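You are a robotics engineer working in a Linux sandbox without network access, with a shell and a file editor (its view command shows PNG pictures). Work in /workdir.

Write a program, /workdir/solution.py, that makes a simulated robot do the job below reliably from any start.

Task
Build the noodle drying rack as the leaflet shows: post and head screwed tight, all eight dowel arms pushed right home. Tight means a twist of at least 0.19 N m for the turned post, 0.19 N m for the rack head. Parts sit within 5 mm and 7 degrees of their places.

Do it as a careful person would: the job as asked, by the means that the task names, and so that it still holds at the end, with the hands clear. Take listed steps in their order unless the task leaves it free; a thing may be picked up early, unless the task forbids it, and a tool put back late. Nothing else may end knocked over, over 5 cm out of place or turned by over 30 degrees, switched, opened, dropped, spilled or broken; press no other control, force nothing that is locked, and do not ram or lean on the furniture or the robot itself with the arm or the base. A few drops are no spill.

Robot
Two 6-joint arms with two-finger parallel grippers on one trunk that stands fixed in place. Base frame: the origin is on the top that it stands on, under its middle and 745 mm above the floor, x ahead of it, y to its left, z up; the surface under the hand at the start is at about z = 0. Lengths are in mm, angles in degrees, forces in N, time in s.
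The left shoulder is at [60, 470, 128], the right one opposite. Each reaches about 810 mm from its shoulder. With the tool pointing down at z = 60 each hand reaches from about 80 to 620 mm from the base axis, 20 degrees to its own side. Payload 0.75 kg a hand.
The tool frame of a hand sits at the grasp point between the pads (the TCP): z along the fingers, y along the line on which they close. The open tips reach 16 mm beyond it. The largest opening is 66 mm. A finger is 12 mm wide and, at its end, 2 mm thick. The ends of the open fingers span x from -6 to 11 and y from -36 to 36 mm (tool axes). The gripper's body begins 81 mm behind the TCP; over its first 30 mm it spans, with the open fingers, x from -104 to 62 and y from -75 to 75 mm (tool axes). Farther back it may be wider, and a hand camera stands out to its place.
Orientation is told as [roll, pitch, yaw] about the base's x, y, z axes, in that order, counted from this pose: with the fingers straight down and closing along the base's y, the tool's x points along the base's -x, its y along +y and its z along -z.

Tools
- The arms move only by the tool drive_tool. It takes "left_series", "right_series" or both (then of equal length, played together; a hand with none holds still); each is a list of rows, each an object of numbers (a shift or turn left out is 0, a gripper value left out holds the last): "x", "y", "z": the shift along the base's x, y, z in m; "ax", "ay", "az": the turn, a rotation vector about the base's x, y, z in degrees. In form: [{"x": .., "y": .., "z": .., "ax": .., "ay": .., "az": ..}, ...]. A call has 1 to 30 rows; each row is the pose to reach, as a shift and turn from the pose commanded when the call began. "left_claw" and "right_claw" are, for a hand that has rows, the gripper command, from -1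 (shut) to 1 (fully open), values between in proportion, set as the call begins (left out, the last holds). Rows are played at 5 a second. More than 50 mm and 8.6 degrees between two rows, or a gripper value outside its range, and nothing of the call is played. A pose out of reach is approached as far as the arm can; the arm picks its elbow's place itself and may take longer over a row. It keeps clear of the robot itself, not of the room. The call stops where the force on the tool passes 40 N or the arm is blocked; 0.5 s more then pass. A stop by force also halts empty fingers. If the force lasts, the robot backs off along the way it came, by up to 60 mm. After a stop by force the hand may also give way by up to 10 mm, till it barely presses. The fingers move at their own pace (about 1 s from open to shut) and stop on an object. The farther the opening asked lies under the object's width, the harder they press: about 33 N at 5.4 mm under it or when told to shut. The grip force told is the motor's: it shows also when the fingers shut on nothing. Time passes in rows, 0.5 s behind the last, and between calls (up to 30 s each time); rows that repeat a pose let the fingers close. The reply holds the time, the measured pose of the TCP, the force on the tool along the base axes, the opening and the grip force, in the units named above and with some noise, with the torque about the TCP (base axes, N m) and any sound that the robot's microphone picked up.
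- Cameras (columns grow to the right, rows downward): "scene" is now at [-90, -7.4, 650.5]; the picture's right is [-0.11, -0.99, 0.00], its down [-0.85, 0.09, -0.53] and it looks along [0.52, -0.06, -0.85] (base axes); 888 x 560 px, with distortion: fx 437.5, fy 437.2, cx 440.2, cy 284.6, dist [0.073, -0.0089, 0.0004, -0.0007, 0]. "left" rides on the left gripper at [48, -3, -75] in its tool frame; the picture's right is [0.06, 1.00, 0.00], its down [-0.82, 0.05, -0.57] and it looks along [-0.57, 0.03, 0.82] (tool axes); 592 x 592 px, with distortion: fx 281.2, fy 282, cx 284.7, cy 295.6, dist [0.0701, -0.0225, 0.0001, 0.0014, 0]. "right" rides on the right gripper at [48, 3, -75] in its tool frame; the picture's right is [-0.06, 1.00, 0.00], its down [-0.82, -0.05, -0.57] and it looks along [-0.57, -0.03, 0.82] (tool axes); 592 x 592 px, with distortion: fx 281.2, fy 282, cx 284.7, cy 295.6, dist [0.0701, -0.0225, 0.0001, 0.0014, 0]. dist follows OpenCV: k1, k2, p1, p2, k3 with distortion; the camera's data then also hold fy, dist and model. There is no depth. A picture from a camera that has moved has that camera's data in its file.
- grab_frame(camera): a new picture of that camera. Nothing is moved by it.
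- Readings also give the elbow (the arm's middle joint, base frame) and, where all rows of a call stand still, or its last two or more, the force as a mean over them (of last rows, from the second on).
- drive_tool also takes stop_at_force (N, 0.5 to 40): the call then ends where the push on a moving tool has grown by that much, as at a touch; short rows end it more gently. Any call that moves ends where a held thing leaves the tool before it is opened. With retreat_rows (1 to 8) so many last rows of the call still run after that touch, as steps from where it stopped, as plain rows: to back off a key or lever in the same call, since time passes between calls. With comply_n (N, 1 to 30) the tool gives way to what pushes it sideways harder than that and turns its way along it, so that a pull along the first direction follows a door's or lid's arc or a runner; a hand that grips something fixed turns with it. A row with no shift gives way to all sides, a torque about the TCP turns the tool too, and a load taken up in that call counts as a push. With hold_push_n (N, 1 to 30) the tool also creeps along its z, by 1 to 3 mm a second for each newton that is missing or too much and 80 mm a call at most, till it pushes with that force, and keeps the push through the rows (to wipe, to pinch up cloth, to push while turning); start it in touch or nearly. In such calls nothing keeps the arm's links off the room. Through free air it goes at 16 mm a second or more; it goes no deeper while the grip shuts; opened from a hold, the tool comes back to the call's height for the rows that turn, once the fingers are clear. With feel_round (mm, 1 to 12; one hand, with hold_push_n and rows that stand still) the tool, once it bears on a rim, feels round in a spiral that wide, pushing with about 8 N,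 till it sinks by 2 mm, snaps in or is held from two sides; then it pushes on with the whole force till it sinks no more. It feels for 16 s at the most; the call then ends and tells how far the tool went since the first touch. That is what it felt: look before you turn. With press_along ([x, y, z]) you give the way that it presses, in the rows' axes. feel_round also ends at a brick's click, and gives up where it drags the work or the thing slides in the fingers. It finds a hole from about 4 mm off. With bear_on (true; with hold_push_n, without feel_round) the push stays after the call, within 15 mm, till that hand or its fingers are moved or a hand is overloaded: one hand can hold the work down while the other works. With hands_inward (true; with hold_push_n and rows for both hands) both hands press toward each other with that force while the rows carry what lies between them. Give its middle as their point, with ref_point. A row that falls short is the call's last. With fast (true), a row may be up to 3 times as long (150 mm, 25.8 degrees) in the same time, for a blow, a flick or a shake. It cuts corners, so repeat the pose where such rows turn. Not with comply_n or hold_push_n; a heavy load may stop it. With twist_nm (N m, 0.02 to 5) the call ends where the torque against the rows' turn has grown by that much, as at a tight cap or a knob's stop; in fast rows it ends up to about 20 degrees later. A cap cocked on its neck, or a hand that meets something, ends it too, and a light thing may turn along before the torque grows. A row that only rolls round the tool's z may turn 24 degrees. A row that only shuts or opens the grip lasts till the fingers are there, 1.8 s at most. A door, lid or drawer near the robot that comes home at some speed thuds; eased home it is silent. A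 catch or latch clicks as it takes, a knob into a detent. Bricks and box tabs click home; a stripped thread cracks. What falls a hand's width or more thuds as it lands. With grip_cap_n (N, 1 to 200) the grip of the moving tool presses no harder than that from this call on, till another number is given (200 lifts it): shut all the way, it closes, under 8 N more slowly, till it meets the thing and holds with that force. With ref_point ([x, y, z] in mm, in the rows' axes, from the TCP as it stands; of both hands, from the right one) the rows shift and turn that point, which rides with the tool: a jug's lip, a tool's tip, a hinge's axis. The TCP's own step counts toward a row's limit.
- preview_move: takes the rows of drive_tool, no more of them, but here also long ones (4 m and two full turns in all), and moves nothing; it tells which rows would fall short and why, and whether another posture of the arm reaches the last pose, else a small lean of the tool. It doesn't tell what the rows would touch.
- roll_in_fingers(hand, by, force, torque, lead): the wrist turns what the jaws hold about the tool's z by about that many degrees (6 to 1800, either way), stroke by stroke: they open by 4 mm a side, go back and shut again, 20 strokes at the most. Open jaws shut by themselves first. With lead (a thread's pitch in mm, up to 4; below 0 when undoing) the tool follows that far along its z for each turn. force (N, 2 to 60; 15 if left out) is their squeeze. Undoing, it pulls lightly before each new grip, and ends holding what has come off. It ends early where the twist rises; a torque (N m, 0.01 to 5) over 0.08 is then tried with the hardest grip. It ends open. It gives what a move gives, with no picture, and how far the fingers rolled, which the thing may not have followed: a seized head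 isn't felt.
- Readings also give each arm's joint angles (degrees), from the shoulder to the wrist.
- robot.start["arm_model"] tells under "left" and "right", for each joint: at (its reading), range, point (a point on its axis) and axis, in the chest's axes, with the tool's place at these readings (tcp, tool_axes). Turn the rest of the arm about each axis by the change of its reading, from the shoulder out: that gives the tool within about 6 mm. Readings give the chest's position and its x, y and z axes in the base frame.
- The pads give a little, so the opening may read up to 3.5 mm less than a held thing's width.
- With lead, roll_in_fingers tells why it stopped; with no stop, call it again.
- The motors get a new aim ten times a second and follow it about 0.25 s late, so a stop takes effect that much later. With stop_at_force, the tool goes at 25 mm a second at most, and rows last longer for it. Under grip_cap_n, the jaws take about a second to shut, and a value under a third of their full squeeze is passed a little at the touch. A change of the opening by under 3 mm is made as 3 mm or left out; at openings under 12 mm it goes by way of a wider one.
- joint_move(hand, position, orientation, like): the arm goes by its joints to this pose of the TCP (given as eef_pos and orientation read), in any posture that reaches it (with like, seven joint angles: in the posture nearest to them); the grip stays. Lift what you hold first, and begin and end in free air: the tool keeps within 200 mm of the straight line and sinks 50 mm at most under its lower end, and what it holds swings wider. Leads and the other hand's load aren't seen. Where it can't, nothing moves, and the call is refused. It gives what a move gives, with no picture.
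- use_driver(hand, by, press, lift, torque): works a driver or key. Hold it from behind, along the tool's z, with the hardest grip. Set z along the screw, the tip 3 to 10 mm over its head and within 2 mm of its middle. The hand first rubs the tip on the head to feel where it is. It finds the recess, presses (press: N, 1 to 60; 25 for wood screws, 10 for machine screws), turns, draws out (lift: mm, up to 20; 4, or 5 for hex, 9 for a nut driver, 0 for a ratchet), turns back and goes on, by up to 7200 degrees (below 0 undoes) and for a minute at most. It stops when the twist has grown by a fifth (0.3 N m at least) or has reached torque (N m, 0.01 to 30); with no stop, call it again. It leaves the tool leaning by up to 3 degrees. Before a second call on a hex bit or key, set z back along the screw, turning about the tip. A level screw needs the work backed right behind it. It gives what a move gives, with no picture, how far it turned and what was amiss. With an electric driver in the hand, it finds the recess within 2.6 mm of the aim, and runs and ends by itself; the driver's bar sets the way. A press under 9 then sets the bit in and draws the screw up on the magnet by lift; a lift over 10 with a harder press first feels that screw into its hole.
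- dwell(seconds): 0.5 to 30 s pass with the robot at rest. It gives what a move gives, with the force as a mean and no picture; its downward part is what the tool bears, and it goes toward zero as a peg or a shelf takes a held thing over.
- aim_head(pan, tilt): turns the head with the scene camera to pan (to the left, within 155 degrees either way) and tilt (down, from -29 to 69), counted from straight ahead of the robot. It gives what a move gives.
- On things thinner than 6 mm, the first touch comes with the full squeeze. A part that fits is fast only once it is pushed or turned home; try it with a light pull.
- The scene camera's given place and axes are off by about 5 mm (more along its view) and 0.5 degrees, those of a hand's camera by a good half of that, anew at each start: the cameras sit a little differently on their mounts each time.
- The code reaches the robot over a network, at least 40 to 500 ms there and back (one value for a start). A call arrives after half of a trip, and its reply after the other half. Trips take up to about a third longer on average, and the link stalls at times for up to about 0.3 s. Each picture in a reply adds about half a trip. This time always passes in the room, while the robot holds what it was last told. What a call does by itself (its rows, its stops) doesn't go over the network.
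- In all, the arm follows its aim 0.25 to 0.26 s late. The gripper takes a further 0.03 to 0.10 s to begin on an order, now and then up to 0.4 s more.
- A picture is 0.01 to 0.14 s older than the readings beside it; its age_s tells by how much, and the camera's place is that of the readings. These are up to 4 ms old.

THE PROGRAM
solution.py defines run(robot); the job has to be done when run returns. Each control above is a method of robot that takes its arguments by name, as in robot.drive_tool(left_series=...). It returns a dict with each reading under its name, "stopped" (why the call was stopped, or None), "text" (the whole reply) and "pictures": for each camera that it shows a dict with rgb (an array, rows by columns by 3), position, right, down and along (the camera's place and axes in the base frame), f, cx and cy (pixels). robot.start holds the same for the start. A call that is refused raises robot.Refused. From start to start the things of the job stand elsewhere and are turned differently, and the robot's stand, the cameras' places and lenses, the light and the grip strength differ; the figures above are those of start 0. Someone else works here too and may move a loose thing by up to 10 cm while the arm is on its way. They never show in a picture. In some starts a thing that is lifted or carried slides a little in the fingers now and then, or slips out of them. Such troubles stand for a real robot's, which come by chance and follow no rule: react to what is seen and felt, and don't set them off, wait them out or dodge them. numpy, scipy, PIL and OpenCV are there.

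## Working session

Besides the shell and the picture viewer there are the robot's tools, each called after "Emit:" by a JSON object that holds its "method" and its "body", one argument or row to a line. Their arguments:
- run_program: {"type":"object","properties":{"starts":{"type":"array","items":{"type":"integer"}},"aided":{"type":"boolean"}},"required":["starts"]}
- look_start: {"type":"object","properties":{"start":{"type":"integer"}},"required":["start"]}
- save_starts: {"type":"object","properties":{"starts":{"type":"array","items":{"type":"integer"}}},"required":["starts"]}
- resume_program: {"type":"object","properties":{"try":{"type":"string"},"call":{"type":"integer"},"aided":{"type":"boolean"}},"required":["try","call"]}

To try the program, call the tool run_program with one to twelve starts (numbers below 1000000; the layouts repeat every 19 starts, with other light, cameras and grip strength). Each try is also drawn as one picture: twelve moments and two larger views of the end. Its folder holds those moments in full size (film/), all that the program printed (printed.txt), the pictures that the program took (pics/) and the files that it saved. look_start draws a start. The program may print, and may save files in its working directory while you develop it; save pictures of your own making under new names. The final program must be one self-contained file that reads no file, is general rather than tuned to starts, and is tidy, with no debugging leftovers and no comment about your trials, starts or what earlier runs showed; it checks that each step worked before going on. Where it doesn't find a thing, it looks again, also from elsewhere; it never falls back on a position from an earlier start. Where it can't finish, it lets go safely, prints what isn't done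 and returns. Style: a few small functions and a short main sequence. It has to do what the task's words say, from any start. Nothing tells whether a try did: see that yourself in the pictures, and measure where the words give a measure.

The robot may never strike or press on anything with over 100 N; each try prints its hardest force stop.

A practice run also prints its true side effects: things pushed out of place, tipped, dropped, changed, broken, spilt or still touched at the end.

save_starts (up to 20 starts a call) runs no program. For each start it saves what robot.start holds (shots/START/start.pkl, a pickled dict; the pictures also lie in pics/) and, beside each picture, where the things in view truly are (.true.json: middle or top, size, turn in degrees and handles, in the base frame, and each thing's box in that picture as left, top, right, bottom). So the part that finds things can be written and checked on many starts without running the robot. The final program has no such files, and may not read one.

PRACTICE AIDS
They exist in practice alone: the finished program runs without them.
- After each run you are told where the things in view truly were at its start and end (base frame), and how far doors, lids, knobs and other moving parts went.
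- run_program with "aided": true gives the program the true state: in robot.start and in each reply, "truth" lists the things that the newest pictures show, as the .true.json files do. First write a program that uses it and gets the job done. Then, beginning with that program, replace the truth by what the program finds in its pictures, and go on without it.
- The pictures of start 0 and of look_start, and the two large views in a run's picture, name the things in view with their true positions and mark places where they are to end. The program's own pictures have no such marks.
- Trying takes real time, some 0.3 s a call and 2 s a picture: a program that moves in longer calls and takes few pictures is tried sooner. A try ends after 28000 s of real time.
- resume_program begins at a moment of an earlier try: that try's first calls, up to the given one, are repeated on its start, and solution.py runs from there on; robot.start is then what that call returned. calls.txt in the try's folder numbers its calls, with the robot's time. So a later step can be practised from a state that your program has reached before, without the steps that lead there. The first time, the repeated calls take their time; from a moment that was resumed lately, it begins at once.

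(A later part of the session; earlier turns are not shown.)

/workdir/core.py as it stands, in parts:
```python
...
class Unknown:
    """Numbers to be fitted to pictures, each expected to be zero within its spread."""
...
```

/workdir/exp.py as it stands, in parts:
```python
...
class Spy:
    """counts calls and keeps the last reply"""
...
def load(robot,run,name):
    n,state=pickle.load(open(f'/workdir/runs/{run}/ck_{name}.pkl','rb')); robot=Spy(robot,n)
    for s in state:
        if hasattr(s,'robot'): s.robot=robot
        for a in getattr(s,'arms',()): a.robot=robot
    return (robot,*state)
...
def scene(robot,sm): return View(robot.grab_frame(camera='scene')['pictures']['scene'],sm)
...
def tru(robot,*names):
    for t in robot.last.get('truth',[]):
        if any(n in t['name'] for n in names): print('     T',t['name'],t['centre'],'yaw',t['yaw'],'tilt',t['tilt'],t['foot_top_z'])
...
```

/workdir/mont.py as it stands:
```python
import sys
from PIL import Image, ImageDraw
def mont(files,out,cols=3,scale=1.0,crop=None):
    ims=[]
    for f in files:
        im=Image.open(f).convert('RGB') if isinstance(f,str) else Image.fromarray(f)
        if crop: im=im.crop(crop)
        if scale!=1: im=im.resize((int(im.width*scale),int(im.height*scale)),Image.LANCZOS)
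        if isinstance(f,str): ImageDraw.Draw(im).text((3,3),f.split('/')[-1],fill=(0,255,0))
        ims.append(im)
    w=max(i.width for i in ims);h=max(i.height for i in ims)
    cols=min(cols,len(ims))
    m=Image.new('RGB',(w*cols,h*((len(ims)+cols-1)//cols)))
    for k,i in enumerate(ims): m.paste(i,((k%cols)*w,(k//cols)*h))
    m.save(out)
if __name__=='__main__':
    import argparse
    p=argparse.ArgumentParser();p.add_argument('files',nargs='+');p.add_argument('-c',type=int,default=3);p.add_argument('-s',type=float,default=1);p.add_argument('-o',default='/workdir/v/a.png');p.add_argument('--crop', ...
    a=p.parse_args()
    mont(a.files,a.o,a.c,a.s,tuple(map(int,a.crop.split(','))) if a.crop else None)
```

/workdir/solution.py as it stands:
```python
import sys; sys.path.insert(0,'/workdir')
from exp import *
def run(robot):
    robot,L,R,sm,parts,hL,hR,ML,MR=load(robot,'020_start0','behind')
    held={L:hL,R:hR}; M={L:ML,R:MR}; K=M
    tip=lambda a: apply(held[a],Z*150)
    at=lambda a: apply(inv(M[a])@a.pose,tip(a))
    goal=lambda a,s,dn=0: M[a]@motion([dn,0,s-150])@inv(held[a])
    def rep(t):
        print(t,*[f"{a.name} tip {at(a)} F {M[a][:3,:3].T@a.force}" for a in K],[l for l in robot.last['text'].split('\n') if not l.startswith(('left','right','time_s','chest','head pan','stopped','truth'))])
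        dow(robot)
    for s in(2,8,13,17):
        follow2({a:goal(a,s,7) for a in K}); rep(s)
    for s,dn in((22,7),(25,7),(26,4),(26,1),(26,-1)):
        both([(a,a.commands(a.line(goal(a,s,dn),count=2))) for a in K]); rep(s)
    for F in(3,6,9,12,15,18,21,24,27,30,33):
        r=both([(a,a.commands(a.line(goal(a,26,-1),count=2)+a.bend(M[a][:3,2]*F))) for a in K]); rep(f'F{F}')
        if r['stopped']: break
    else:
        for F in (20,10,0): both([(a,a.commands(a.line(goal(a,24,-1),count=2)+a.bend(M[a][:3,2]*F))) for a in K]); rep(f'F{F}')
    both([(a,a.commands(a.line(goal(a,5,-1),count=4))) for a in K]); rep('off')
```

```bash
cd /workdir; cat runs/012_start0/solution.py; echo ------; cat runs/015_start0/solution.py; echo -----; cat runs/015_start0/printed.txt | cut -c1-170 | tail -60; cat t_lay.py; python t_lay.py | tail -25
```

```text
import sys; sys.path.insert(0,'/workdir')
from exp import *
def run(robot):
    robot=Spy(robot)
    L,R=mkarms(robot); sm,parts=calibrate(robot,L,R)
    foot,head,post=parts[:3]; a=L
    save('cal',robot,L,R,sm,parts)
    g=hand_pose(foot.at(42),-60); a.travel(up(g,120),40); a.move(up(g,50)); v=a.look(); fit([v],[foot]); g=hand_pose(foot.at(42),-60)
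    a.settle(up(g,25),2); a.settle(g,2); a.grip(0); say(a,'grip'); a.look()
    g=hand_pose([200,-12,42],-60); a.press(g,step=10); say(a,'drag'); tru(robot,'foot')
    a.grip(40); a.move(up(a.pose,100)); v=a.look(); foot=standing(FOOT,[200,-12]); fit([v],[foot]); print(foot.at(0)); a.grip(66); tru(robot,'foot')
    g=hand_pose(post.at(115)+2*Z,bearing(post.axis)+180,25)
    a.travel(up(g,200)); a.move(up(g,80)); v=a.look(); post=find(v,POST,0,23,1)[0]; print(post.middle,post.axis,post.support)
    g=hand_pose(post.at(115)+2*Z,bearing(post.axis)+180,25)
    a.settle(up(g,25),3); a.settle(g,3); a.grip(0); say(a,'grip')
    held=inv(a.pose)@post.pose
    a.settle(up(a.pose,130),10)
    best=[]
    for az in range(0,360,15):
        T=motion([400,220,0],Z*az)@inv(held); q=a.posture(T)
        if q is not None and a.posture(up(T,80)) is not None: best.append((abs(wrap(bearing(T[:3,2])+75)),T))
    T=min(best,key=lambda b:b[0])[1]
    a.travel(up(T,80)); a.settle(up(T,15),3); a.press(up(T,-12)); say(a,'down'); print(err(a,T)); tru(robot,'post')
    a.press(a.pose); a.grip(66); say(a,'open'); tru(robot,'post')
    a.move(motion(-a.pose[:3,2]*70+Z*20)@a.pose); a.move(up(a.pose,120)); 
    post=standing(POST,[400,220]); g=hand_pose(post.at(176),0)
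    a.travel(up(g,80)); a.settle(up(g,45),3);  v=a.look(); fit([v],[post]); print('post',post.pose[:3,3],support(v,post))
    g=hand_pose(post.at(176),0)
    a.settle(up(g,20),2); a.settle(g,1.5); a.grip(0); say(a,'grip'); tru(robot,'post')
    held=inv(a.pose)@post.pose
    a.settle(up(a.pose,70),10); 
    g=motion(foot.at(40),Z*60)@inv(held); print(a.posture(g))
    a.travel(up(g,25)); a.confirm(); say(a,'confirm'); a.settle(up(g,12),2,held[:3,3]); v=a.look(); fit([v],[foot]); print('foot',foot.pose[:3,3],support(v,foot))
    p=Part(POST,a.pose@held,(3,3,5,4,4,.01)); fit([v],[p]); print(p.offset.value,support(v,p)); held=inv(v.tool)@p.pose; print(held[:3,3])
    g=motion(foot.at(40),Z*60)@inv(held)
    a.settle(up(g,5),1,held[:3,3]); say(a,'above'); tru(robot,'post','foot'); print((a.pose@held)[:3,3])
    a.press(up(g,-12)); say(a,'down'); tru(robot,'post','foot'); print((a.pose@held)[:3,3])
    save('onstud',robot,L,R,sm,parts,foot,held)
    z0=a.pose[2,3]; face=60
    for k in range(10):
        P=a.commands(a.line(hand_pose(a.pose[:3,3],face))[-1:]+a.bend(-Z*6))[-1]
        a.drive([a.command,P]+[P@motion(turn=Z*t) for t in np.linspace(0,270,13)[1:]],0,twist_nm=0.15); say(a,'turn'); tru(robot,'post','foot')
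        if robot.last['stopped']: break
        g=hand_pose([*a.pose[:2,3],z0-.94*(k+1)],face-270)
        P=a.commands(a.line(g)[-1:])[-1]
        a.drive([P]); a.drive([P]+[P@motion(turn=-Z*t) for t in np.linspace(0,270,13)[1:]],50); say(a,'back'); tru(robot,'post','foot')
    save('seat',robot,L,R,sm,parts,foot,held)
------
import sys; sys.path.insert(0,'/workdir')
from exp import *
def run(robot):
    robot,L,R,sm,parts,foot,held=load(robot,'012_start0','seat'); a=L
    for b in(L,R): b.command=b.solve(b.command,b.joints)[0]
    a.grip(60); a.move(up(a.pose,45)); park(a)
    a=R; head=parts[1]
    sv=scene(robot,sm); foot=find(sv,FOOT,1,12,1)[0]; print(foot.at(0))
    a.travel(hand_pose(foot.at(290)-Y*70,90,10)); v=a.look(); post=Part(POST,motion(foot.at(26)),[10,10,2,.2,.2,.01]); fit([v],[foot,post]); print(foot.at(0),post.at(0),support(v,foot),support(v,post)); a.grip(66); tru(robot,'post')
    g=hand_pose(head.at(47),90); a.travel(up(g,200)); a.move(up(g,60)); v=a.look(); fit([v],[head]); print(head.at(0),support(v,head))
    g=hand_pose(head.at(47),90); a.settle(up(g,30),2); a.settle(g,1.5); a.grip(0); say(a,'grip'); tru(robot,'head')
    held=inv(a.pose)@head.pose; print(held[:3,3])
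    a.settle(up(a.pose,250),10); p,v=inhand(a,HEAD,a.pose@held,(2,2,1,1,1,.01)); print(p.offset.value,support(v,p)); held=inv(v.tool)@p.pose; print(held[:3,3])
    g=motion(post.at(189),Z*(205-90))@inv(held); print(a.posture(g),a.posture(up(g,20)))
    a.confirm(); a.travel(swing(post.at(189),heading(71-90)*12)@up(g,22)); say(a,'near'); print(a.joints,a.lag); a.settle(up(g,5),1.5,held[:3,3]); print(a.joints,a.lag); v=a.look(); fit([v],[foot]); print(foot.at(0),support(v,foot)); a.grip(0); say(a,'above'); tru(robot,'post','head'); print((a.pose@held)[:3,3])
    a.press(up(g,-12)); say(a,'down'); tru(robot,'post','head'); print((a.pose@held)[:3,3])
    save('onstud',robot,L,R,sm,parts,foot,held)
    z0=a.pose[2,3]; face=205
    for k in range(10):
        a.grip(0)
        a.press(hand_pose(a.pose[:3,3],face),-Z*6)
        r=a.roll(270,18,twist_nm=0.12); say(a,'turn'); tru(robot,'post','foot','head')
        if r['stopped']: break
        g=hand_pose([*a.pose[:2,3],z0-.94*(k+1)],face-270)
        a.press(g); a.grip(44); a.roll(-270,23); say(a,'back')
    a.grip(44); a.move(hand_pose([*a.pose[:2,3],z0-.94*(k+1)],bearing(-a.pose[:3,0])+40)); a.grip(0)
    a.press(a.pose,-Z*10); say(a,'push')
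    for t in range(4,50,4):
        a.roll(4,4); say(a,str(t)); tru(robot,'post','foot','head')
        if a.twist>.4: break
    a.press(a.pose); a.grip(55); a.move(up(a.pose,25)); a.move(hand_pose(a.pose[:3,3]+[0,-120,20],bearing(-a.pose[:3,0])))
    a.travel(hand_pose(foot.at(260)-Y*150,90,30)); a.look(); a.travel(hand_pose(foot.at(240)-Y*130,90,30)); a.look();  a.travel(hand_pose(foot.at(240)-Y*130,90,10)); a.look(); a.travel(hand_pose(foot.at(215)-Y*130,90,55)); a.look(); a.grip(66); tru(robot,'post','foot','head')
    park(a); scene(robot,sm)
    save('headon',robot,L,R,sm,parts,foot)
-----
     T rack head [216.0, -2.0, 233.0] yaw 178.0 tilt 0 [205.0, 261.0]
back t 328.9 p [218.8  -2.9 257. ] z [-0.1 -0.5] F [ 4.4 11.9  4.7] tw 0.06 w 43.9 roll -135 
turn t 335.2 p [218.8  -3.7 255.4] z [-0.1 -0.2] F [ 5.9 17.4 14.9] tw 0.09 w 31.0 roll 134 
     T noodle rack foot [217.0, -2.0, 20.0] yaw -146.0 tilt 0 [0.0, 40.0]
     T turned post [216.0, -2.0, 121.0] yaw -150.0 tilt 0 [26.0, 215.0]
     T rack head [216.0, -2.0, 232.0] yaw -91.0 tilt 0 [205.0, 260.0]
back t 340.5 p [219.3  -3.  254.8] z [-0.1 -0.7] F [ 1.3  0.9 -0.6] tw 0.03 w 43.9 roll -135 
turn t 347.2 p [218.5  -3.9 253.5] z [-0.4  0. ] F [ 5.7 17.4 13.1] tw 0.11 w 31.0 roll 133 
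     T noodle rack foot [216.0, -2.0, 20.0] yaw -147.0 tilt 0 [0.0, 40.0]
     T turned post [216.0, -2.0, 121.0] yaw -150.0 tilt 0 [26.0, 215.0]
     T rack head [216.0, -2.0, 231.0] yaw 1.0 tilt 0 [204.0, 259.0]
back t 352.3 p [218.4  -2.6 254.4] z [-0.  -0.6] F [ 0.1  1.6 -2. ] tw -0.03 w 43.9 roll -135 
turn t 359.2 p [218.7  -4.4 253.2] z [-0.3 -0.1] F [ 4.4 11.8 10.8] tw 0.09 w 30.7 roll 134 
     T noodle rack foot [216.0, -3.0, 20.0] yaw -147.0 tilt 0 [0.0, 40.0]
     T turned post [216.0, -3.0, 121.0] yaw -151.0 tilt 0 [26.0, 215.0]
     T rack head [216.0, -3.0, 230.0] yaw 92.0 tilt 0 [203.0, 258.0]
back t 364.3 p [218.3  -3.4 253.8] z [-0.  -0.4] F [ 1.   2.  -1.1] tw -0.02 w 43.7 roll -135 
turn t 370.9 p [219.1  -5.  252.7] z [-0.4  0.1] F [ 4.7 13.6 15.5] tw 0.07 w 30.7 roll 133 
     T noodle rack foot [216.0, -3.0, 20.0] yaw -147.0 tilt 0 [0.0, 40.0]
     T turned post [216.0, -3.0, 121.0] yaw -151.0 tilt 0 [26.0, 215.0]
     T rack head [216.0, -3.0, 229.0] yaw -177.0 tilt 0 [202.0, 257.0]
back t 376.2 p [218.4  -3.7 254.2] z [ 0.2 -0.2] F [-2.1 -6.6 -5.6] tw 0.02 w 43.7 roll -135 
   ! stopped in row 8 (right hand): the torque grew by the amount asked; the commanded pose is now the measured one
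turn t 381.3 p [219.4  -4.9 253.2] z [-0.1 -1. ] F [1.4 6.2 4.3] tw -0.32 w 30.5 roll -23 
     T noodle rack foot [216.0, -3.0, 20.0] yaw -147.0 tilt 0 [0.0, 40.0]
     T turned post [216.0, -3.0, 121.0] yaw -147.0 tilt 0 [26.0, 215.0]
     T rack head [216.0, -3.0, 229.0] yaw 78.0 tilt 0 [201.0, 256.0]
push t 386.3 p [219.4  -6.3 252.6] z [-0.2 -0.6] F [-2.1 -6.   8.1] tw 0.06 w 31.0 roll -68 
4 t 387.1 p [219.4  -6.3 252.5] z [-0.3 -0.9] F [ -4.2 -14.8   0.2] tw 0.39 w 31.2 roll -67 
     T noodle rack foot [216.0, -4.0, 20.0] yaw -147.0 tilt 0 [0.0, 40.0]
     T turned post [216.0, -4.0, 121.0] yaw -147.0 tilt 0 [26.0, 215.0]
     T rack head [216.0, -4.0, 229.0] yaw 78.0 tilt 0 [201.0, 256.0]
8 t 388.0 p [219.3  -6.1 251.8] z [-0.3 -0.8] F [ 4.1 10.1 18.2] tw 0.22 w 31.0 roll -62 
     T noodle rack foot [216.0, -4.0, 20.0] yaw -147.0 tilt 0 [0.0, 40.0]
     T turned post [216.0, -4.0, 121.0] yaw -147.0 tilt 0 [26.0, 215.0]
     T rack head [216.0, -4.0, 229.0] yaw 78.0 tilt 0 [201.0, 256.0]
12 t 388.9 p [219.5  -6.4 251.5] z [-0.4 -0.9] F [ 2.3  7.  16.3] tw 0.16 w 30.5 roll -57 
     T noodle rack foot [216.0, -4.0, 20.0] yaw -147.0 tilt 0 [0.0, 40.0]
     T turned post [216.0, -4.0, 121.0] yaw -147.0 tilt 0 [26.0, 215.0]
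     T rack head [216.0, -4.0, 229.0] yaw 78.0 tilt 0 [201.0, 256.0]
16 t 389.7 p [219.4  -6.2 251.1] z [-0.4 -0.9] F [ 3.5  9.1 18.5] tw 0.27 w 30.5 roll -54 
     T noodle rack foot [216.0, -4.0, 20.0] yaw -147.0 tilt 0 [0.0, 40.0]
     T turned post [216.0, -4.0, 121.0] yaw -147.0 tilt 0 [26.0, 215.0]
     T rack head [216.0, -4.0, 229.0] yaw 78.0 tilt 0 [201.0, 256.0]
20 t 390.5 p [219.3  -6.3 251. ] z [-0.3 -0.9] F [ -4.8 -13.9  -0.6] tw 0.38 w 30.2 roll -51 
     T noodle rack foot [216.0, -4.0, 20.0] yaw -147.0 tilt 0 [0.0, 40.0]
     T turned post [216.0, -4.0, 121.0] yaw -148.0 tilt 0 [26.0, 215.0]
     T rack head [216.0, -4.0, 229.0] yaw 75.0 tilt 0 [201.0, 256.0]
24 t 391.4 p [219.2  -6.2 251. ] z [-0.3 -0.9] F [ 3.1  5.  13.7] tw 0.36 w 30.2 roll -47 
     T noodle rack foot [216.0, -4.0, 20.0] yaw -147.0 tilt 0 [0.0, 40.0]
     T turned post [216.0, -4.0, 121.0] yaw -150.0 tilt 0 [26.0, 215.0]
     T rack head [216.0, -4.0, 229.0] yaw 71.0 tilt 0 [201.0, 256.0]
28 t 392.3 p [219.   -6.1 250.8] z [-0.2 -0.9] F [ 0.6 -1.7  8.1] tw 0.57 w 30.5 roll -44 
     T noodle rack foot [216.0, -4.0, 20.0] yaw -147.0 tilt 0 [0.0, 40.0]
     T turned post [216.0, -4.0, 121.0] yaw -151.0 tilt 0 [26.0, 215.0]
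     T rack head [216.0, -4.0, 229.0] yaw 70.0 tilt 0 [201.0, 256.0]
     T noodle rack foot [216.0, -4.0, 20.0] yaw -147.0 tilt 0 [0.0, 40.0]
     T turned post [216.0, -4.0, 121.0] yaw -151.0 tilt 0 [26.0, 215.0]
     T rack head [216.0, -4.0, 229.0] yaw 71.0 tilt 0 [201.0, 256.0]
== checkpoint headon call 203
import json,glob,numpy as np,cv2,pickle
from mont import mont
ims=[]
def things(s):
    out={}
    for f in glob.glob(f'shots/{s}/pics/*.true.json'):
        for t in json.load(open(f))['things']: out[(t['name'],tuple(t['centre']))]=t
    return list(out.values())
def rect(t):
    a=np.radians(t['yaw']); u=np.array([np.cos(a),np.sin(a)]); v=np.array([-u[1],u[0]]); c=np.array(t['centre'][:2]); l,w=t['size'][:2]
    if t['name']=='turned post': l,w=189,40
    return np.array([c+u*l/2*i+v*w/2*j for i,j in((1,1),(1,-1),(-1,-1),(-1,1))])
if __name__=='__main__':
  for s in range(19):
    im=np.full((260,400,3),255,np.uint8); P=lambda p:(int(200-p[1]*.3),int(235-p[0]*.3))
    T=things(s); rests=[rect(t) for t in T if t['name']=='dowel rest' or t['name']=='dowel arm']
    for t in T:
        if t['name'] in('noodle rack foot','rack head'): cv2.circle(im,P(t['centre']),int(t['size'][0]*.15),(180,0,0),1)
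        else: cv2.polylines(im,[np.array([P(p) for p in rect(t)])],True,(0,0,0),1)
    best=None
    for x in range(200,330,5):
        for y in range(-150,150,3):
            cl=min(-cv2.pointPolygonTest(r.astype(np.float32),(x,y),True) for r in rests)-95
            if cl<8: continue
            c=max(np.hypot(x-60,y-470)-514,np.hypot(x-60,y+470)-485)
            if best is None or c<best[0]: best=(round(c),x,y,round(cl))
    cv2.circle(im,P(best[1:3]),28,(0,160,0),1)
    for y in(470,-470): cv2.circle(im,P((60,y)),5,(0,0,255),-1)
    cv2.putText(im,str(s)+' '+str(best),(3,255),0,.45,(0,0,0)); ims.append(im)
    st=pickle.load(open(f'shots/{s}/start.pkl','rb')); print(s,best,st['left_orientation'],st['right_orientation'],st['arm_model']['left']['point'][0],st['arm_model']['right']['point'][0],st['chest position'])
  mont(ims,'v/a.png',4)
0 (-9, 200, -15, 50) [0.7, 0.5, -0.3] [-0.4, 0.6, 0.1] [60.0, 470.0, -48.0] [60.0, -470.0, -48.0] [0.1, -0.1, 128.1]
1 (14, 200, 9, 9) [0.8, 0.4, -0.4] [-0.6, 0.5, 0.2] [60.0, 470.0, -48.0] [60.0, -470.0, -48.0] [-0.0, 0.0, 128.0]
2 (-9, 200, -15, 98) [0.8, 0.6, -0.3] [-0.5, 0.5, 0.2] [60.0, 470.0, -48.0] [60.0, -470.0, -48.0] [-0.1, 0.0, 127.9]
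3 (-9, 200, -15, 57) [0.9, 0.6, -0.4] [-0.6, 0.4, 0.2] [60.0, 470.0, -48.0] [60.0, -470.0, -48.0] [0.1, -0.1, 127.8]
4 (-9, 200, -15, 47) [0.9, 0.4, -0.4] [-0.4, 0.6, 0.0] [60.0, 470.0, -48.0] [60.0, -470.0, -48.0] [-0.0, 0.1, 128.0]
5 (-9, 200, -15, 82) [0.2, 0.8, -0.3] [-0.2, 0.6, 0.0] [60.0, 470.0, -48.0] [60.0, -470.0, -48.0] [0.2, 0.2, 128.1]
6 (-9, 200, -15, 69) [0.8, 0.6, -0.3] [-0.6, 0.5, 0.1] [60.0, 470.0, -48.0] [60.0, -470.0, -48.0] [-0.1, -0.0, 128.2]
7 (-9, 200, -15, 51) [0.8, 0.6, -0.3] [-0.6, 0.4, 0.1] [60.0, 470.0, -48.0] [60.0, -470.0, -48.0] [0.0, 0.1, 128.0]
8 (-9, 200, -15, 29) [0.7, 0.6, -0.4] [-0.6, 0.5, 0.2] [60.0, 470.0, -48.0] [60.0, -470.0, -48.0] [0.0, 0.2, 128.0]
9 (2, 200, -27, 11) [0.1, 0.8, 0.0] [-0.4, 0.6, 0.1] [60.0, 470.0, -48.0] [60.0, -470.0, -48.0] [0.1, -0.1, 128.1]
10 (-9, 200, -15, 33) [0.8, 0.6, -0.4] [-0.5, 0.7, 0.1] [60.0, 470.0, -48.0] [60.0, -470.0, -48.0] [-0.0, 0.2, 128.1]
11 (-9, 200, -15, 71) [0.7, 0.6, -0.4] [-0.4, 0.7, 0.1] [60.0, 470.0, -48.0] [60.0, -470.0, -48.0] [-0.1, 0.0, 127.9]
12 (-9, 200, -15, 68) [0.8, 0.6, -0.5] [-0.5, 0.6, 0.1] [60.0, 470.0, -48.0] [60.0, -470.0, -48.0] [0.0, 0.1, 128.0]
13 (-9, 200, -15, 44) [0.8, 0.5, -0.4] [-0.6, 0.5, 0.2] [60.0, 470.0, -48.0] [60.0, -470.0, -48.0] [-0.1, 0.1, 128.2]
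14 (-9, 200, -15, 69) [0.9, 0.5, -0.4] [-0.5, 0.5, 0.0] [60.0, 470.0, -48.0] [60.0, -470.0, -48.0] [-0.0, 0.0, 127.8]
15 (-9, 200, -15, 17) [0.6, 0.7, -0.2] [-0.7, 0.5, 0.2] [60.0, 470.0, -48.0] [60.0, -470.0, -48.0] [-0.0, -0.0, 128.0]
16 (-9, 200, -15, 15) [0.7, 0.6, -0.4] [-0.5, 0.5, 0.2] [60.0, 470.0, -48.0] [60.0, -470.0, -48.0] [-0.1, 0.1, 128.0]
17 (-9, 200, -15, 60) [0.8, 0.6, -0.4] [-0.5, 0.7, 0.1] [60.0, 470.0, -48.0] [60.0, -470.0, -48.0] [-0.0, 0.1, 127.9]
18 (-9, 200, -15, 90) [0.8, 0.5, -0.4] [-0.5, 0.6, 0.1] [60.0, 470.0, -48.0] [60.0, -470.0, -48.0] [0.1, -0.1, 128.0]
```

View /workdir/v/a.png

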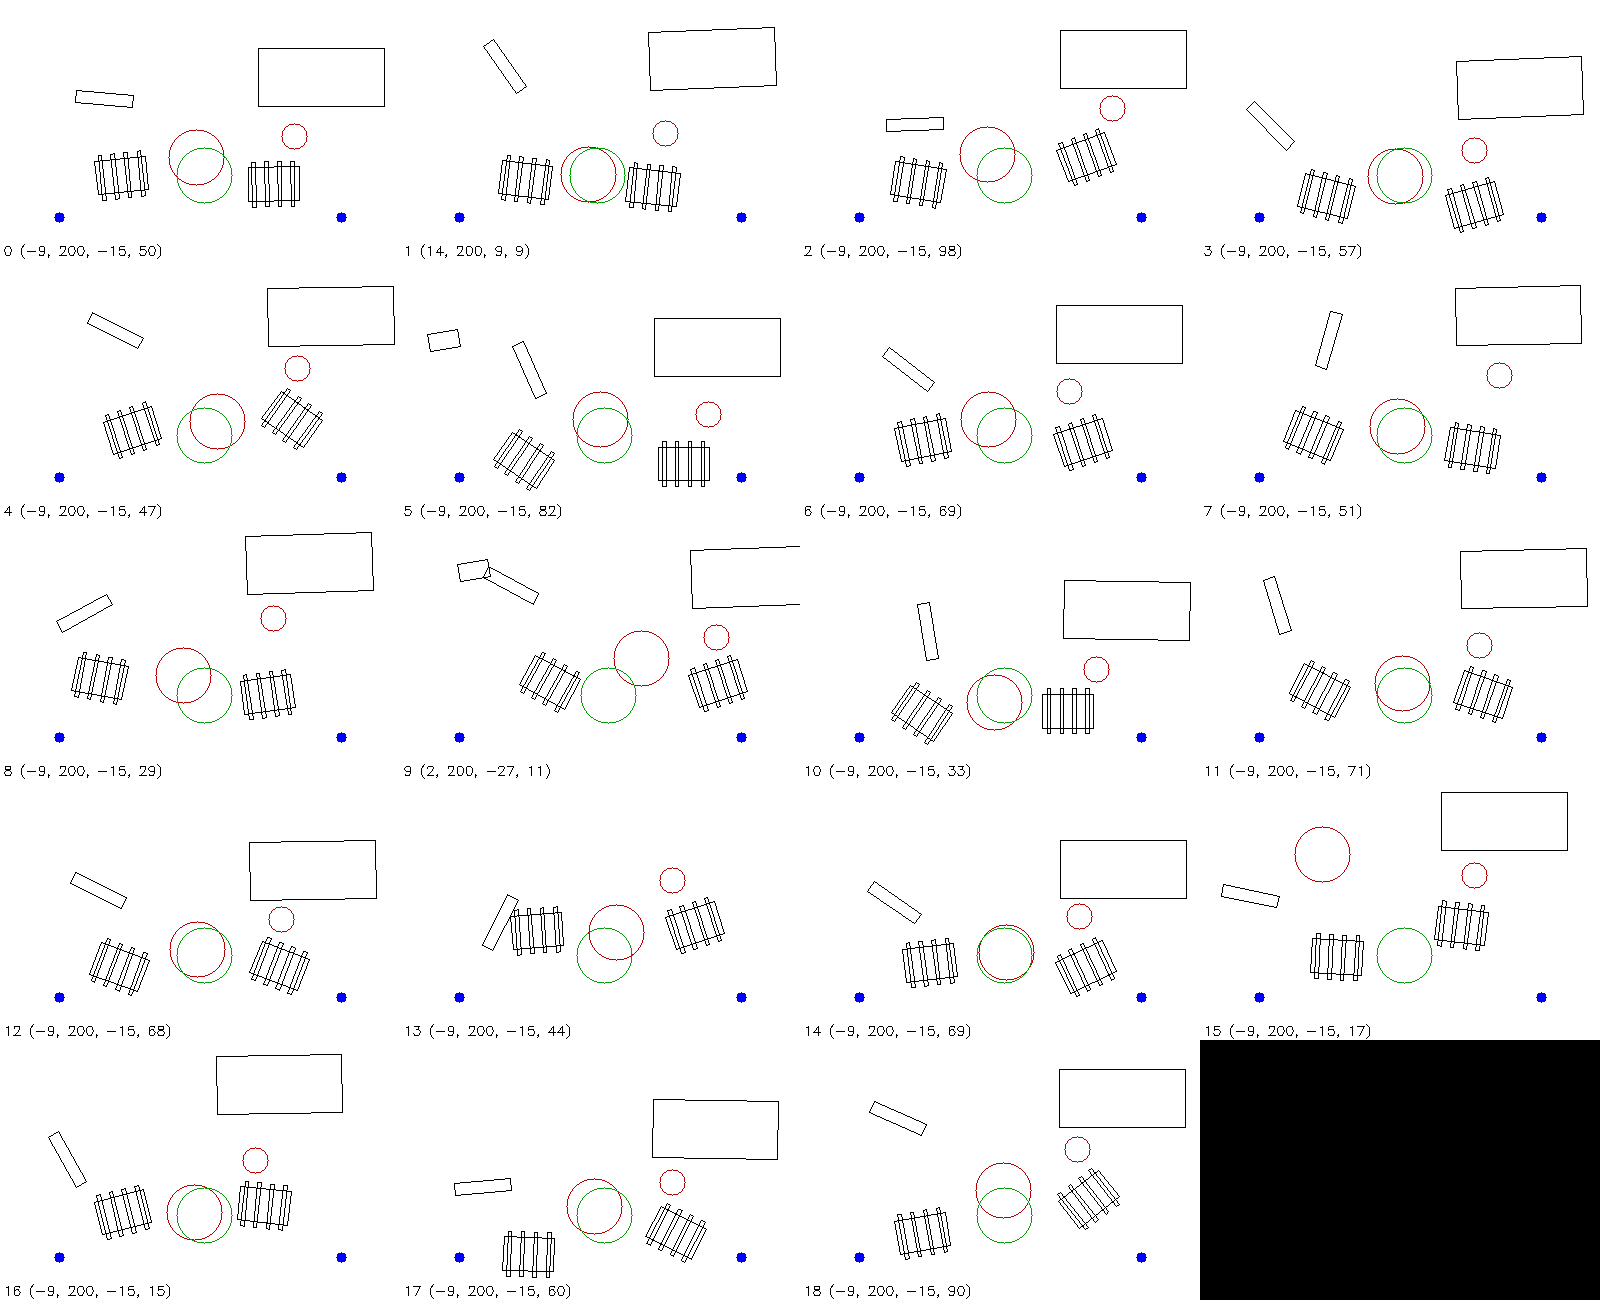

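```bash
cd /workdir; python mont.py shots/{15,1,9,13,16,7}/pics/000_scene.png -c 3 -s 0.75 -o v/b.png; cat t_find.py
```

```text
from core import *
import pickle,json,time
np.set_printoptions(suppress=True,precision=1,linewidth=200)
for s in range(19):
    st=pickle.load(open(f'shots/{s}/start.pkl','rb')); T=json.load(open(f'shots/{s}/pics/000_scene.true.json'))['things']
    v=View(st['pictures']['scene'],Unknown([3,3,5,.5,.5,.5])); t=time.time(); out=[]
    for sh,up,h,c in((FOOT,1,12,2),(HEAD,1,22,4),(POST,0,23,3),(DOWEL,0,20,12)):
        f=find(v,sh,up,h,c); C=np.array([x['centre'] for x in T if x['name'].split()[-1]=={'dowel':'arm'}.get(sh.name,sh.name)])
        out.append(sh.name+' '+' '.join('%.2f/%.0f'%(p.support,norm((C-p.middle)[:,:2],axis=1).min()) for p in f))
    print(s,' | '.join(out),round(time.time()-t,1))
```

View /workdir/v/b.png

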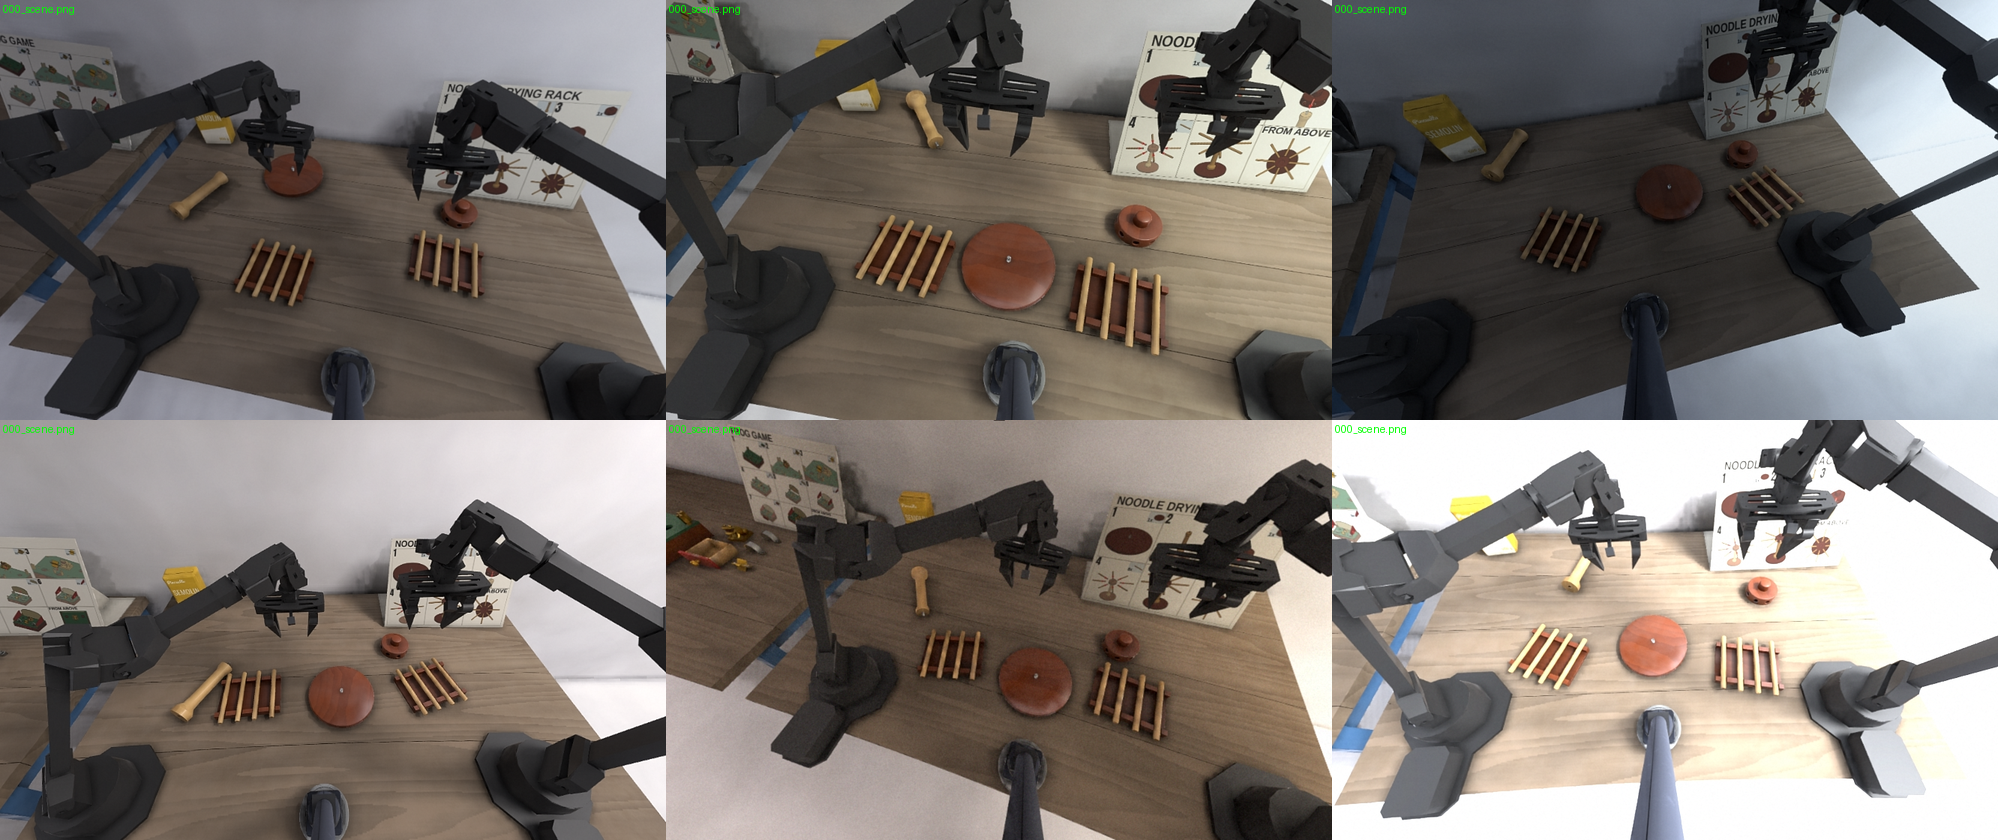

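```bash
cd /workdir; OMP_NUM_THREADS=1 python t_find.py
```

```text
0 foot 0.79/3 | head 0.78/3 | post 0.90/9 | dowel 0.91/7 0.89/6 0.88/7 0.87/3 0.87/4 0.86/6 0.79/4 0.74/4 0.52/71 1.2
1 foot 0.69/1 | head 0.85/1 | post 0.84/6 | dowel 0.90/2 0.89/1 0.89/2 0.86/1 0.80/0 0.78/2 0.78/1 0.77/1 1.1
2 foot 0.50/2 | head 0.55/13 | post 0.71/11 | dowel 0.93/6 0.91/11 0.91/2 0.89/9 0.89/4 0.89/4 0.88/7 0.86/9 0.49/78 0.47/70 1.0
3 foot 0.71/13 | head 0.76/14 0.50/408 | post 0.48/16 | dowel 0.99/14 0.93/15 0.92/11 0.91/15 0.89/11 0.83/12 0.81/12 0.81/13 1.1
4 foot 0.61/11 | head 0.62/15 | post  | dowel 0.94/10 0.92/10 0.86/10 0.86/12 0.84/13 0.79/10 0.74/11 0.69/13 0.51/64 1.1
5 foot 0.66/8 | head 0.77/11 | post 0.88/5 | dowel 0.92/6 0.90/7 0.86/7 0.84/7 0.80/9 0.72/9 0.71/10 0.64/10 1.1
6 foot 0.64/8 | head 0.69/9 | post 0.74/17 | dowel 0.85/8 0.78/9 0.77/8 0.76/7 0.74/7 0.72/8 0.71/10 0.70/9 1.1
7 foot 0.55/3 | head 0.74/6 | post 0.54/6 | dowel 0.95/2 0.95/3 0.84/3 0.82/2 0.81/4 0.77/4 0.75/4 0.64/5 0.47/73 1.0
8 foot 0.65/8 | head 0.68/12 | post  | dowel 0.78/8 0.78/8 0.78/9 0.77/8 0.75/9 0.73/9 0.62/10 0.56/10 0.45/77 1.0
9 foot 0.69/7 | head 0.84/8 | post 0.92/7 | dowel 0.95/5 0.95/6 0.93/7 0.89/7 0.86/6 0.85/7 0.70/8 0.69/7 1.0
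10 foot 0.59/7 | head 0.87/9 | post 0.90/10 | dowel 1.00/5 0.91/8 0.91/5 0.90/5 0.90/7 0.86/8 0.85/5 0.82/8 0.51/72 1.1
11 foot 0.66/7 | head 0.81/12 | post 0.84/11 | dowel 0.96/5 0.96/6 0.87/10 0.85/6 0.84/9 0.79/10 0.76/7 0.75/10 0.49/71 1.0
12 foot 0.71/13 | head 0.69/14 | post 0.75/22 | dowel 0.92/13 0.87/14 0.84/13 0.83/12 0.82/13 0.75/14 0.74/13 0.70/14 0.45/74 1.0
13 foot 0.54/14 | head 0.78/16 | post 0.70/20 | dowel 0.86/13 0.86/13 0.83/12 0.81/12 0.81/15 0.75/15 0.73/16 0.72/14 0.46/56 0.46/81 1.1
14 foot 0.80/3 | head 0.73/5 | post 0.88/9 | dowel 0.90/2 0.89/2 0.84/5 0.82/4 0.81/3 0.80/2 0.79/5 0.79/5 0.47/64 1.0
15 foot 0.68/9 | head 0.74/10 | post 0.86/7 | dowel 0.90/6 0.85/6 0.83/6 0.79/8 0.77/6 0.75/9 0.73/8 0.73/9 1.0
16 foot 0.58/6 | head 0.67/7 | post 0.83/5 | dowel 0.77/9 0.71/11 0.66/10 0.65/8 0.60/8 0.59/3 0.49/10 0.49/5 1.1
17 foot 0.54/9 | head 0.81/11 | post 0.82/8 | dowel 0.94/5 0.92/6 0.91/7 0.83/11 0.82/6 0.80/10 0.77/10 0.72/10 1.1
18 foot 0.74/12 | head 0.67/12 | post 0.51/40 | dowel 0.92/13 0.90/13 0.87/12 0.86/14 0.84/12 0.82/12 0.80/13 0.73/13 0.51/71 0.47/72 1.1
```

```bash
cd /workdir; grep -n checkpoint runs/012_start0/printed.txt; cat > solution.py <<'E'
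import sys; sys.path.insert(0,'/workdir')
from exp import *
def run(robot):
    robot=Spy(robot)
    scene(robot,Unknown([1]*6))
    r=robot.dwell(seconds=1); tru(robot,'post','head','foot')
    r=robot.drive_tool(left_series=[dict(x=0)],right_series=[dict(x=0)],left_claw=1,right_claw=1); tru(robot,'post','head','foot')
    r=robot.drive_tool(left_series=[dict(z=.02)],right_series=[dict(z=.01)]); tru(robot,'post','head','foot')
    robot.dwell(seconds=20); tru(robot,'post','head','foot')
    m=robot.start['arm_model']['left'] if 'arm_model' in robot.start else None; print(m)
E
python -c "
import pickle;m=pickle.load(open('shots/0/start.pkl','rb'))['arm_model'];print(m['left'])"
```

```text
4:== checkpoint cal call 31
45:== checkpoint onstud call 85
106:== checkpoint seat call 115
{'at': [53.22, 25.44, 0.0, 47.9, 0.04, 107.56, 52.92], 'range': [[-175.0, 175.0], [-104.0, 70.0], [0.0, 0.0], [2.0, 178.0], [-175.0, 175.0], [-105.0, 126.0], [-175.0, 175.0]], 'point': [[60.0, 470.0, -48.0], [60.0, 470.0, 0.0], [60.0, 470.0, 0.0], [169.4, 323.7, 245.4], [284.1, 170.2, 302.7], [341.5, 93.5, 331.3], [340.4, 94.8, 226.6]], 'axis': [[0.0, 0.0, -1.0], [0.8009, 0.5987, 0.0], [0.0, 0.0, 0.0], [0.8009, 0.5987, 0.0], [-0.5736, 0.7673, -0.2866], [0.8011, 0.5986, -0.0007], [0.0101, -0.0122, 0.9999]], 'slides': [False, False, False, False, False, False, False], 'tcp': [339.5, 95.9, 131.6], 'tool_axes': [[-0.9999, 0.0047, 0.0093], [0.0048, 0.9999, 0.0122], [-0.0093, 0.0122, -0.9999]]}
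```

Emit:
{"method": "resume_program", "body": {
  "try": "015_start0",
  "call": 138,
  "aided": true
}}

```text
start 0: the program ran to its end; ended at 332 s after 5 calls; force stops 0; side effects: none; picture: runs/023_start0/film.png
truly, at the start (base frame, mm): noodle rack foot middle [260.0, 13.0, 20.0], turned 165.0 degrees; dowel arm middle [190.0, 326.0, 20.0], turned 6.0 degrees; dowel arm middle [195.0, 283.0, 20.0], turned 6.0 degrees; dowel arm middle [200.0, 241.0, 20.0], turned 6.0 degrees; dowel arm middle [205.0, 196.0, 20.0], turned 6.0 degrees; dowel arm middle [168.0, -180.0, 20.0], turned 1.0 degrees; dowel arm middle [169.0, -223.0, 20.0], turned 1.0 degrees; dowel arm middle [170.0, -266.0, 20.0], turned 1.0 degrees; dowel arm middle [171.0, -309.0, 20.0], turned 1.0 degrees; turned post middle [453.0, 318.0, 23.0], turned 85.0 degrees; rack head middle [327.0, -314.0, 28.0], turned -118.0 degrees; rack leaflet middle [524.0, -404.0, 133.0], turned -90.0 degrees; dowel rest middle [170.0, -246.0, 10.0], turned -89.0 degrees; dowel rest middle [198.0, 261.0, 10.0], turned -84.0 degrees
truly, at the end (base frame, mm): noodle rack foot middle [218.0, -1.0, 20.0], turned -146.0 degrees; dowel arm middle [190.0, 326.0, 20.0], turned 6.0 degrees; dowel arm middle [195.0, 283.0, 20.0], turned 6.0 degrees; dowel arm middle [200.0, 241.0, 20.0], turned 6.0 degrees; dowel arm middle [205.0, 196.0, 20.0], turned 6.0 degrees; dowel arm middle [168.0, -180.0, 20.0], turned 1.0 degrees; dowel arm middle [169.0, -223.0, 20.0], turned 1.0 degrees; dowel arm middle [170.0, -266.0, 20.0], turned 1.0 degrees; dowel arm middle [171.0, -309.0, 20.0], turned 1.0 degrees; turned post middle [218.0, -1.0, 121.0], turned -149.0 degrees; rack head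 middle [203.0, -8.0, 236.0], turned 18.0 degrees; dowel rest middle [170.0, -246.0, 10.0], turned -89.0 degrees; dowel rest middle [198.0, 261.0, 10.0], turned -84.0 degrees; fine semolina bag middle [565.0, 520.0, 85.0], turned -80.0 degrees
     T noodle rack foot [218.0, -1.0, 20.0] yaw -146.0 tilt 0 [0.0, 40.0]
     T turned post [218.0, -1.0, 121.0] yaw -149.0 tilt 0 [26.0, 215.0]
     T rack head [215.0, -1.0, 243.0] yaw -3.0 tilt 2 [213.0, 273.0]
     T noodle rack foot [218.0, -1.0, 20.0] yaw -146.0 tilt 0 [0.0, 40.0]
     T turned post [218.0, -1.0, 121.0] yaw -149.0 tilt 0 [26.0, 215.0]
     T rack head [215.0, -1.0, 243.0] yaw -2.0 tilt 2 [213.0, 273.0]
     T noodle rack foot [218.0, -1.0, 20.0] yaw -146.0 tilt 0 [0.0, 40.0]
     T turned post [218.0, -1.0, 121.0] yaw -149.0 tilt 0 [26.0, 215.0]
     T rack head [208.0, 0.0, 241.0] yaw 3.0 tilt 15 [201.0, 280.0]
     T noodle rack foot [218.0, -1.0, 20.0] yaw -146.0 tilt 0 [0.0, 40.0]
     T turned post [218.0, -1.0, 121.0] yaw -149.0 tilt 0 [26.0, 215.0]
     T rack head [203.0, -8.0, 236.0] yaw 18.0 tilt 32 [187.0, 286.0]
{'at': [53.22, 25.44, 0.0, 47.9, 0.04, 107.56, 52.92], 'range': [[-175.0, 175.0], [-104.0, 70.0], [0.0, 0.0], [2.0, 178.0], [-175.0, 175.0], [-105.0, 126.0], [-175.0, 175.0]], 'point': [[60.0, 470.0, -48.0], [60.0, 470.0, 0.0], [60.0, 470.0, 0.0], [169.4, 323.7, 245.4], [284.1, 170.2, 302.7], [341.5, 93.5, 331.3], [340.4, 94.8, 226.6]], 'axis': [[0.0, 0.0, -1.0], [0.8009, 0.5987, 0.0], [0.0, 0.0, 0.0], [0.8009, 0.5987, 0.0], [-0.5736, 0.7673, -0.2866], [0.8011, 0.5986, -0.0007], [0.0101, -0.0122, 0.9999]], 'slides': [False, False, False, False, False, False, False], 'tcp': [339.5, 95.9, 131.6], 'tool_axes': [[-0.9999, 0.0047, 0.0093], [0.0048, 0.9999, 0.0122], [-0.0093, 0.0122, -0.9999]]}
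```

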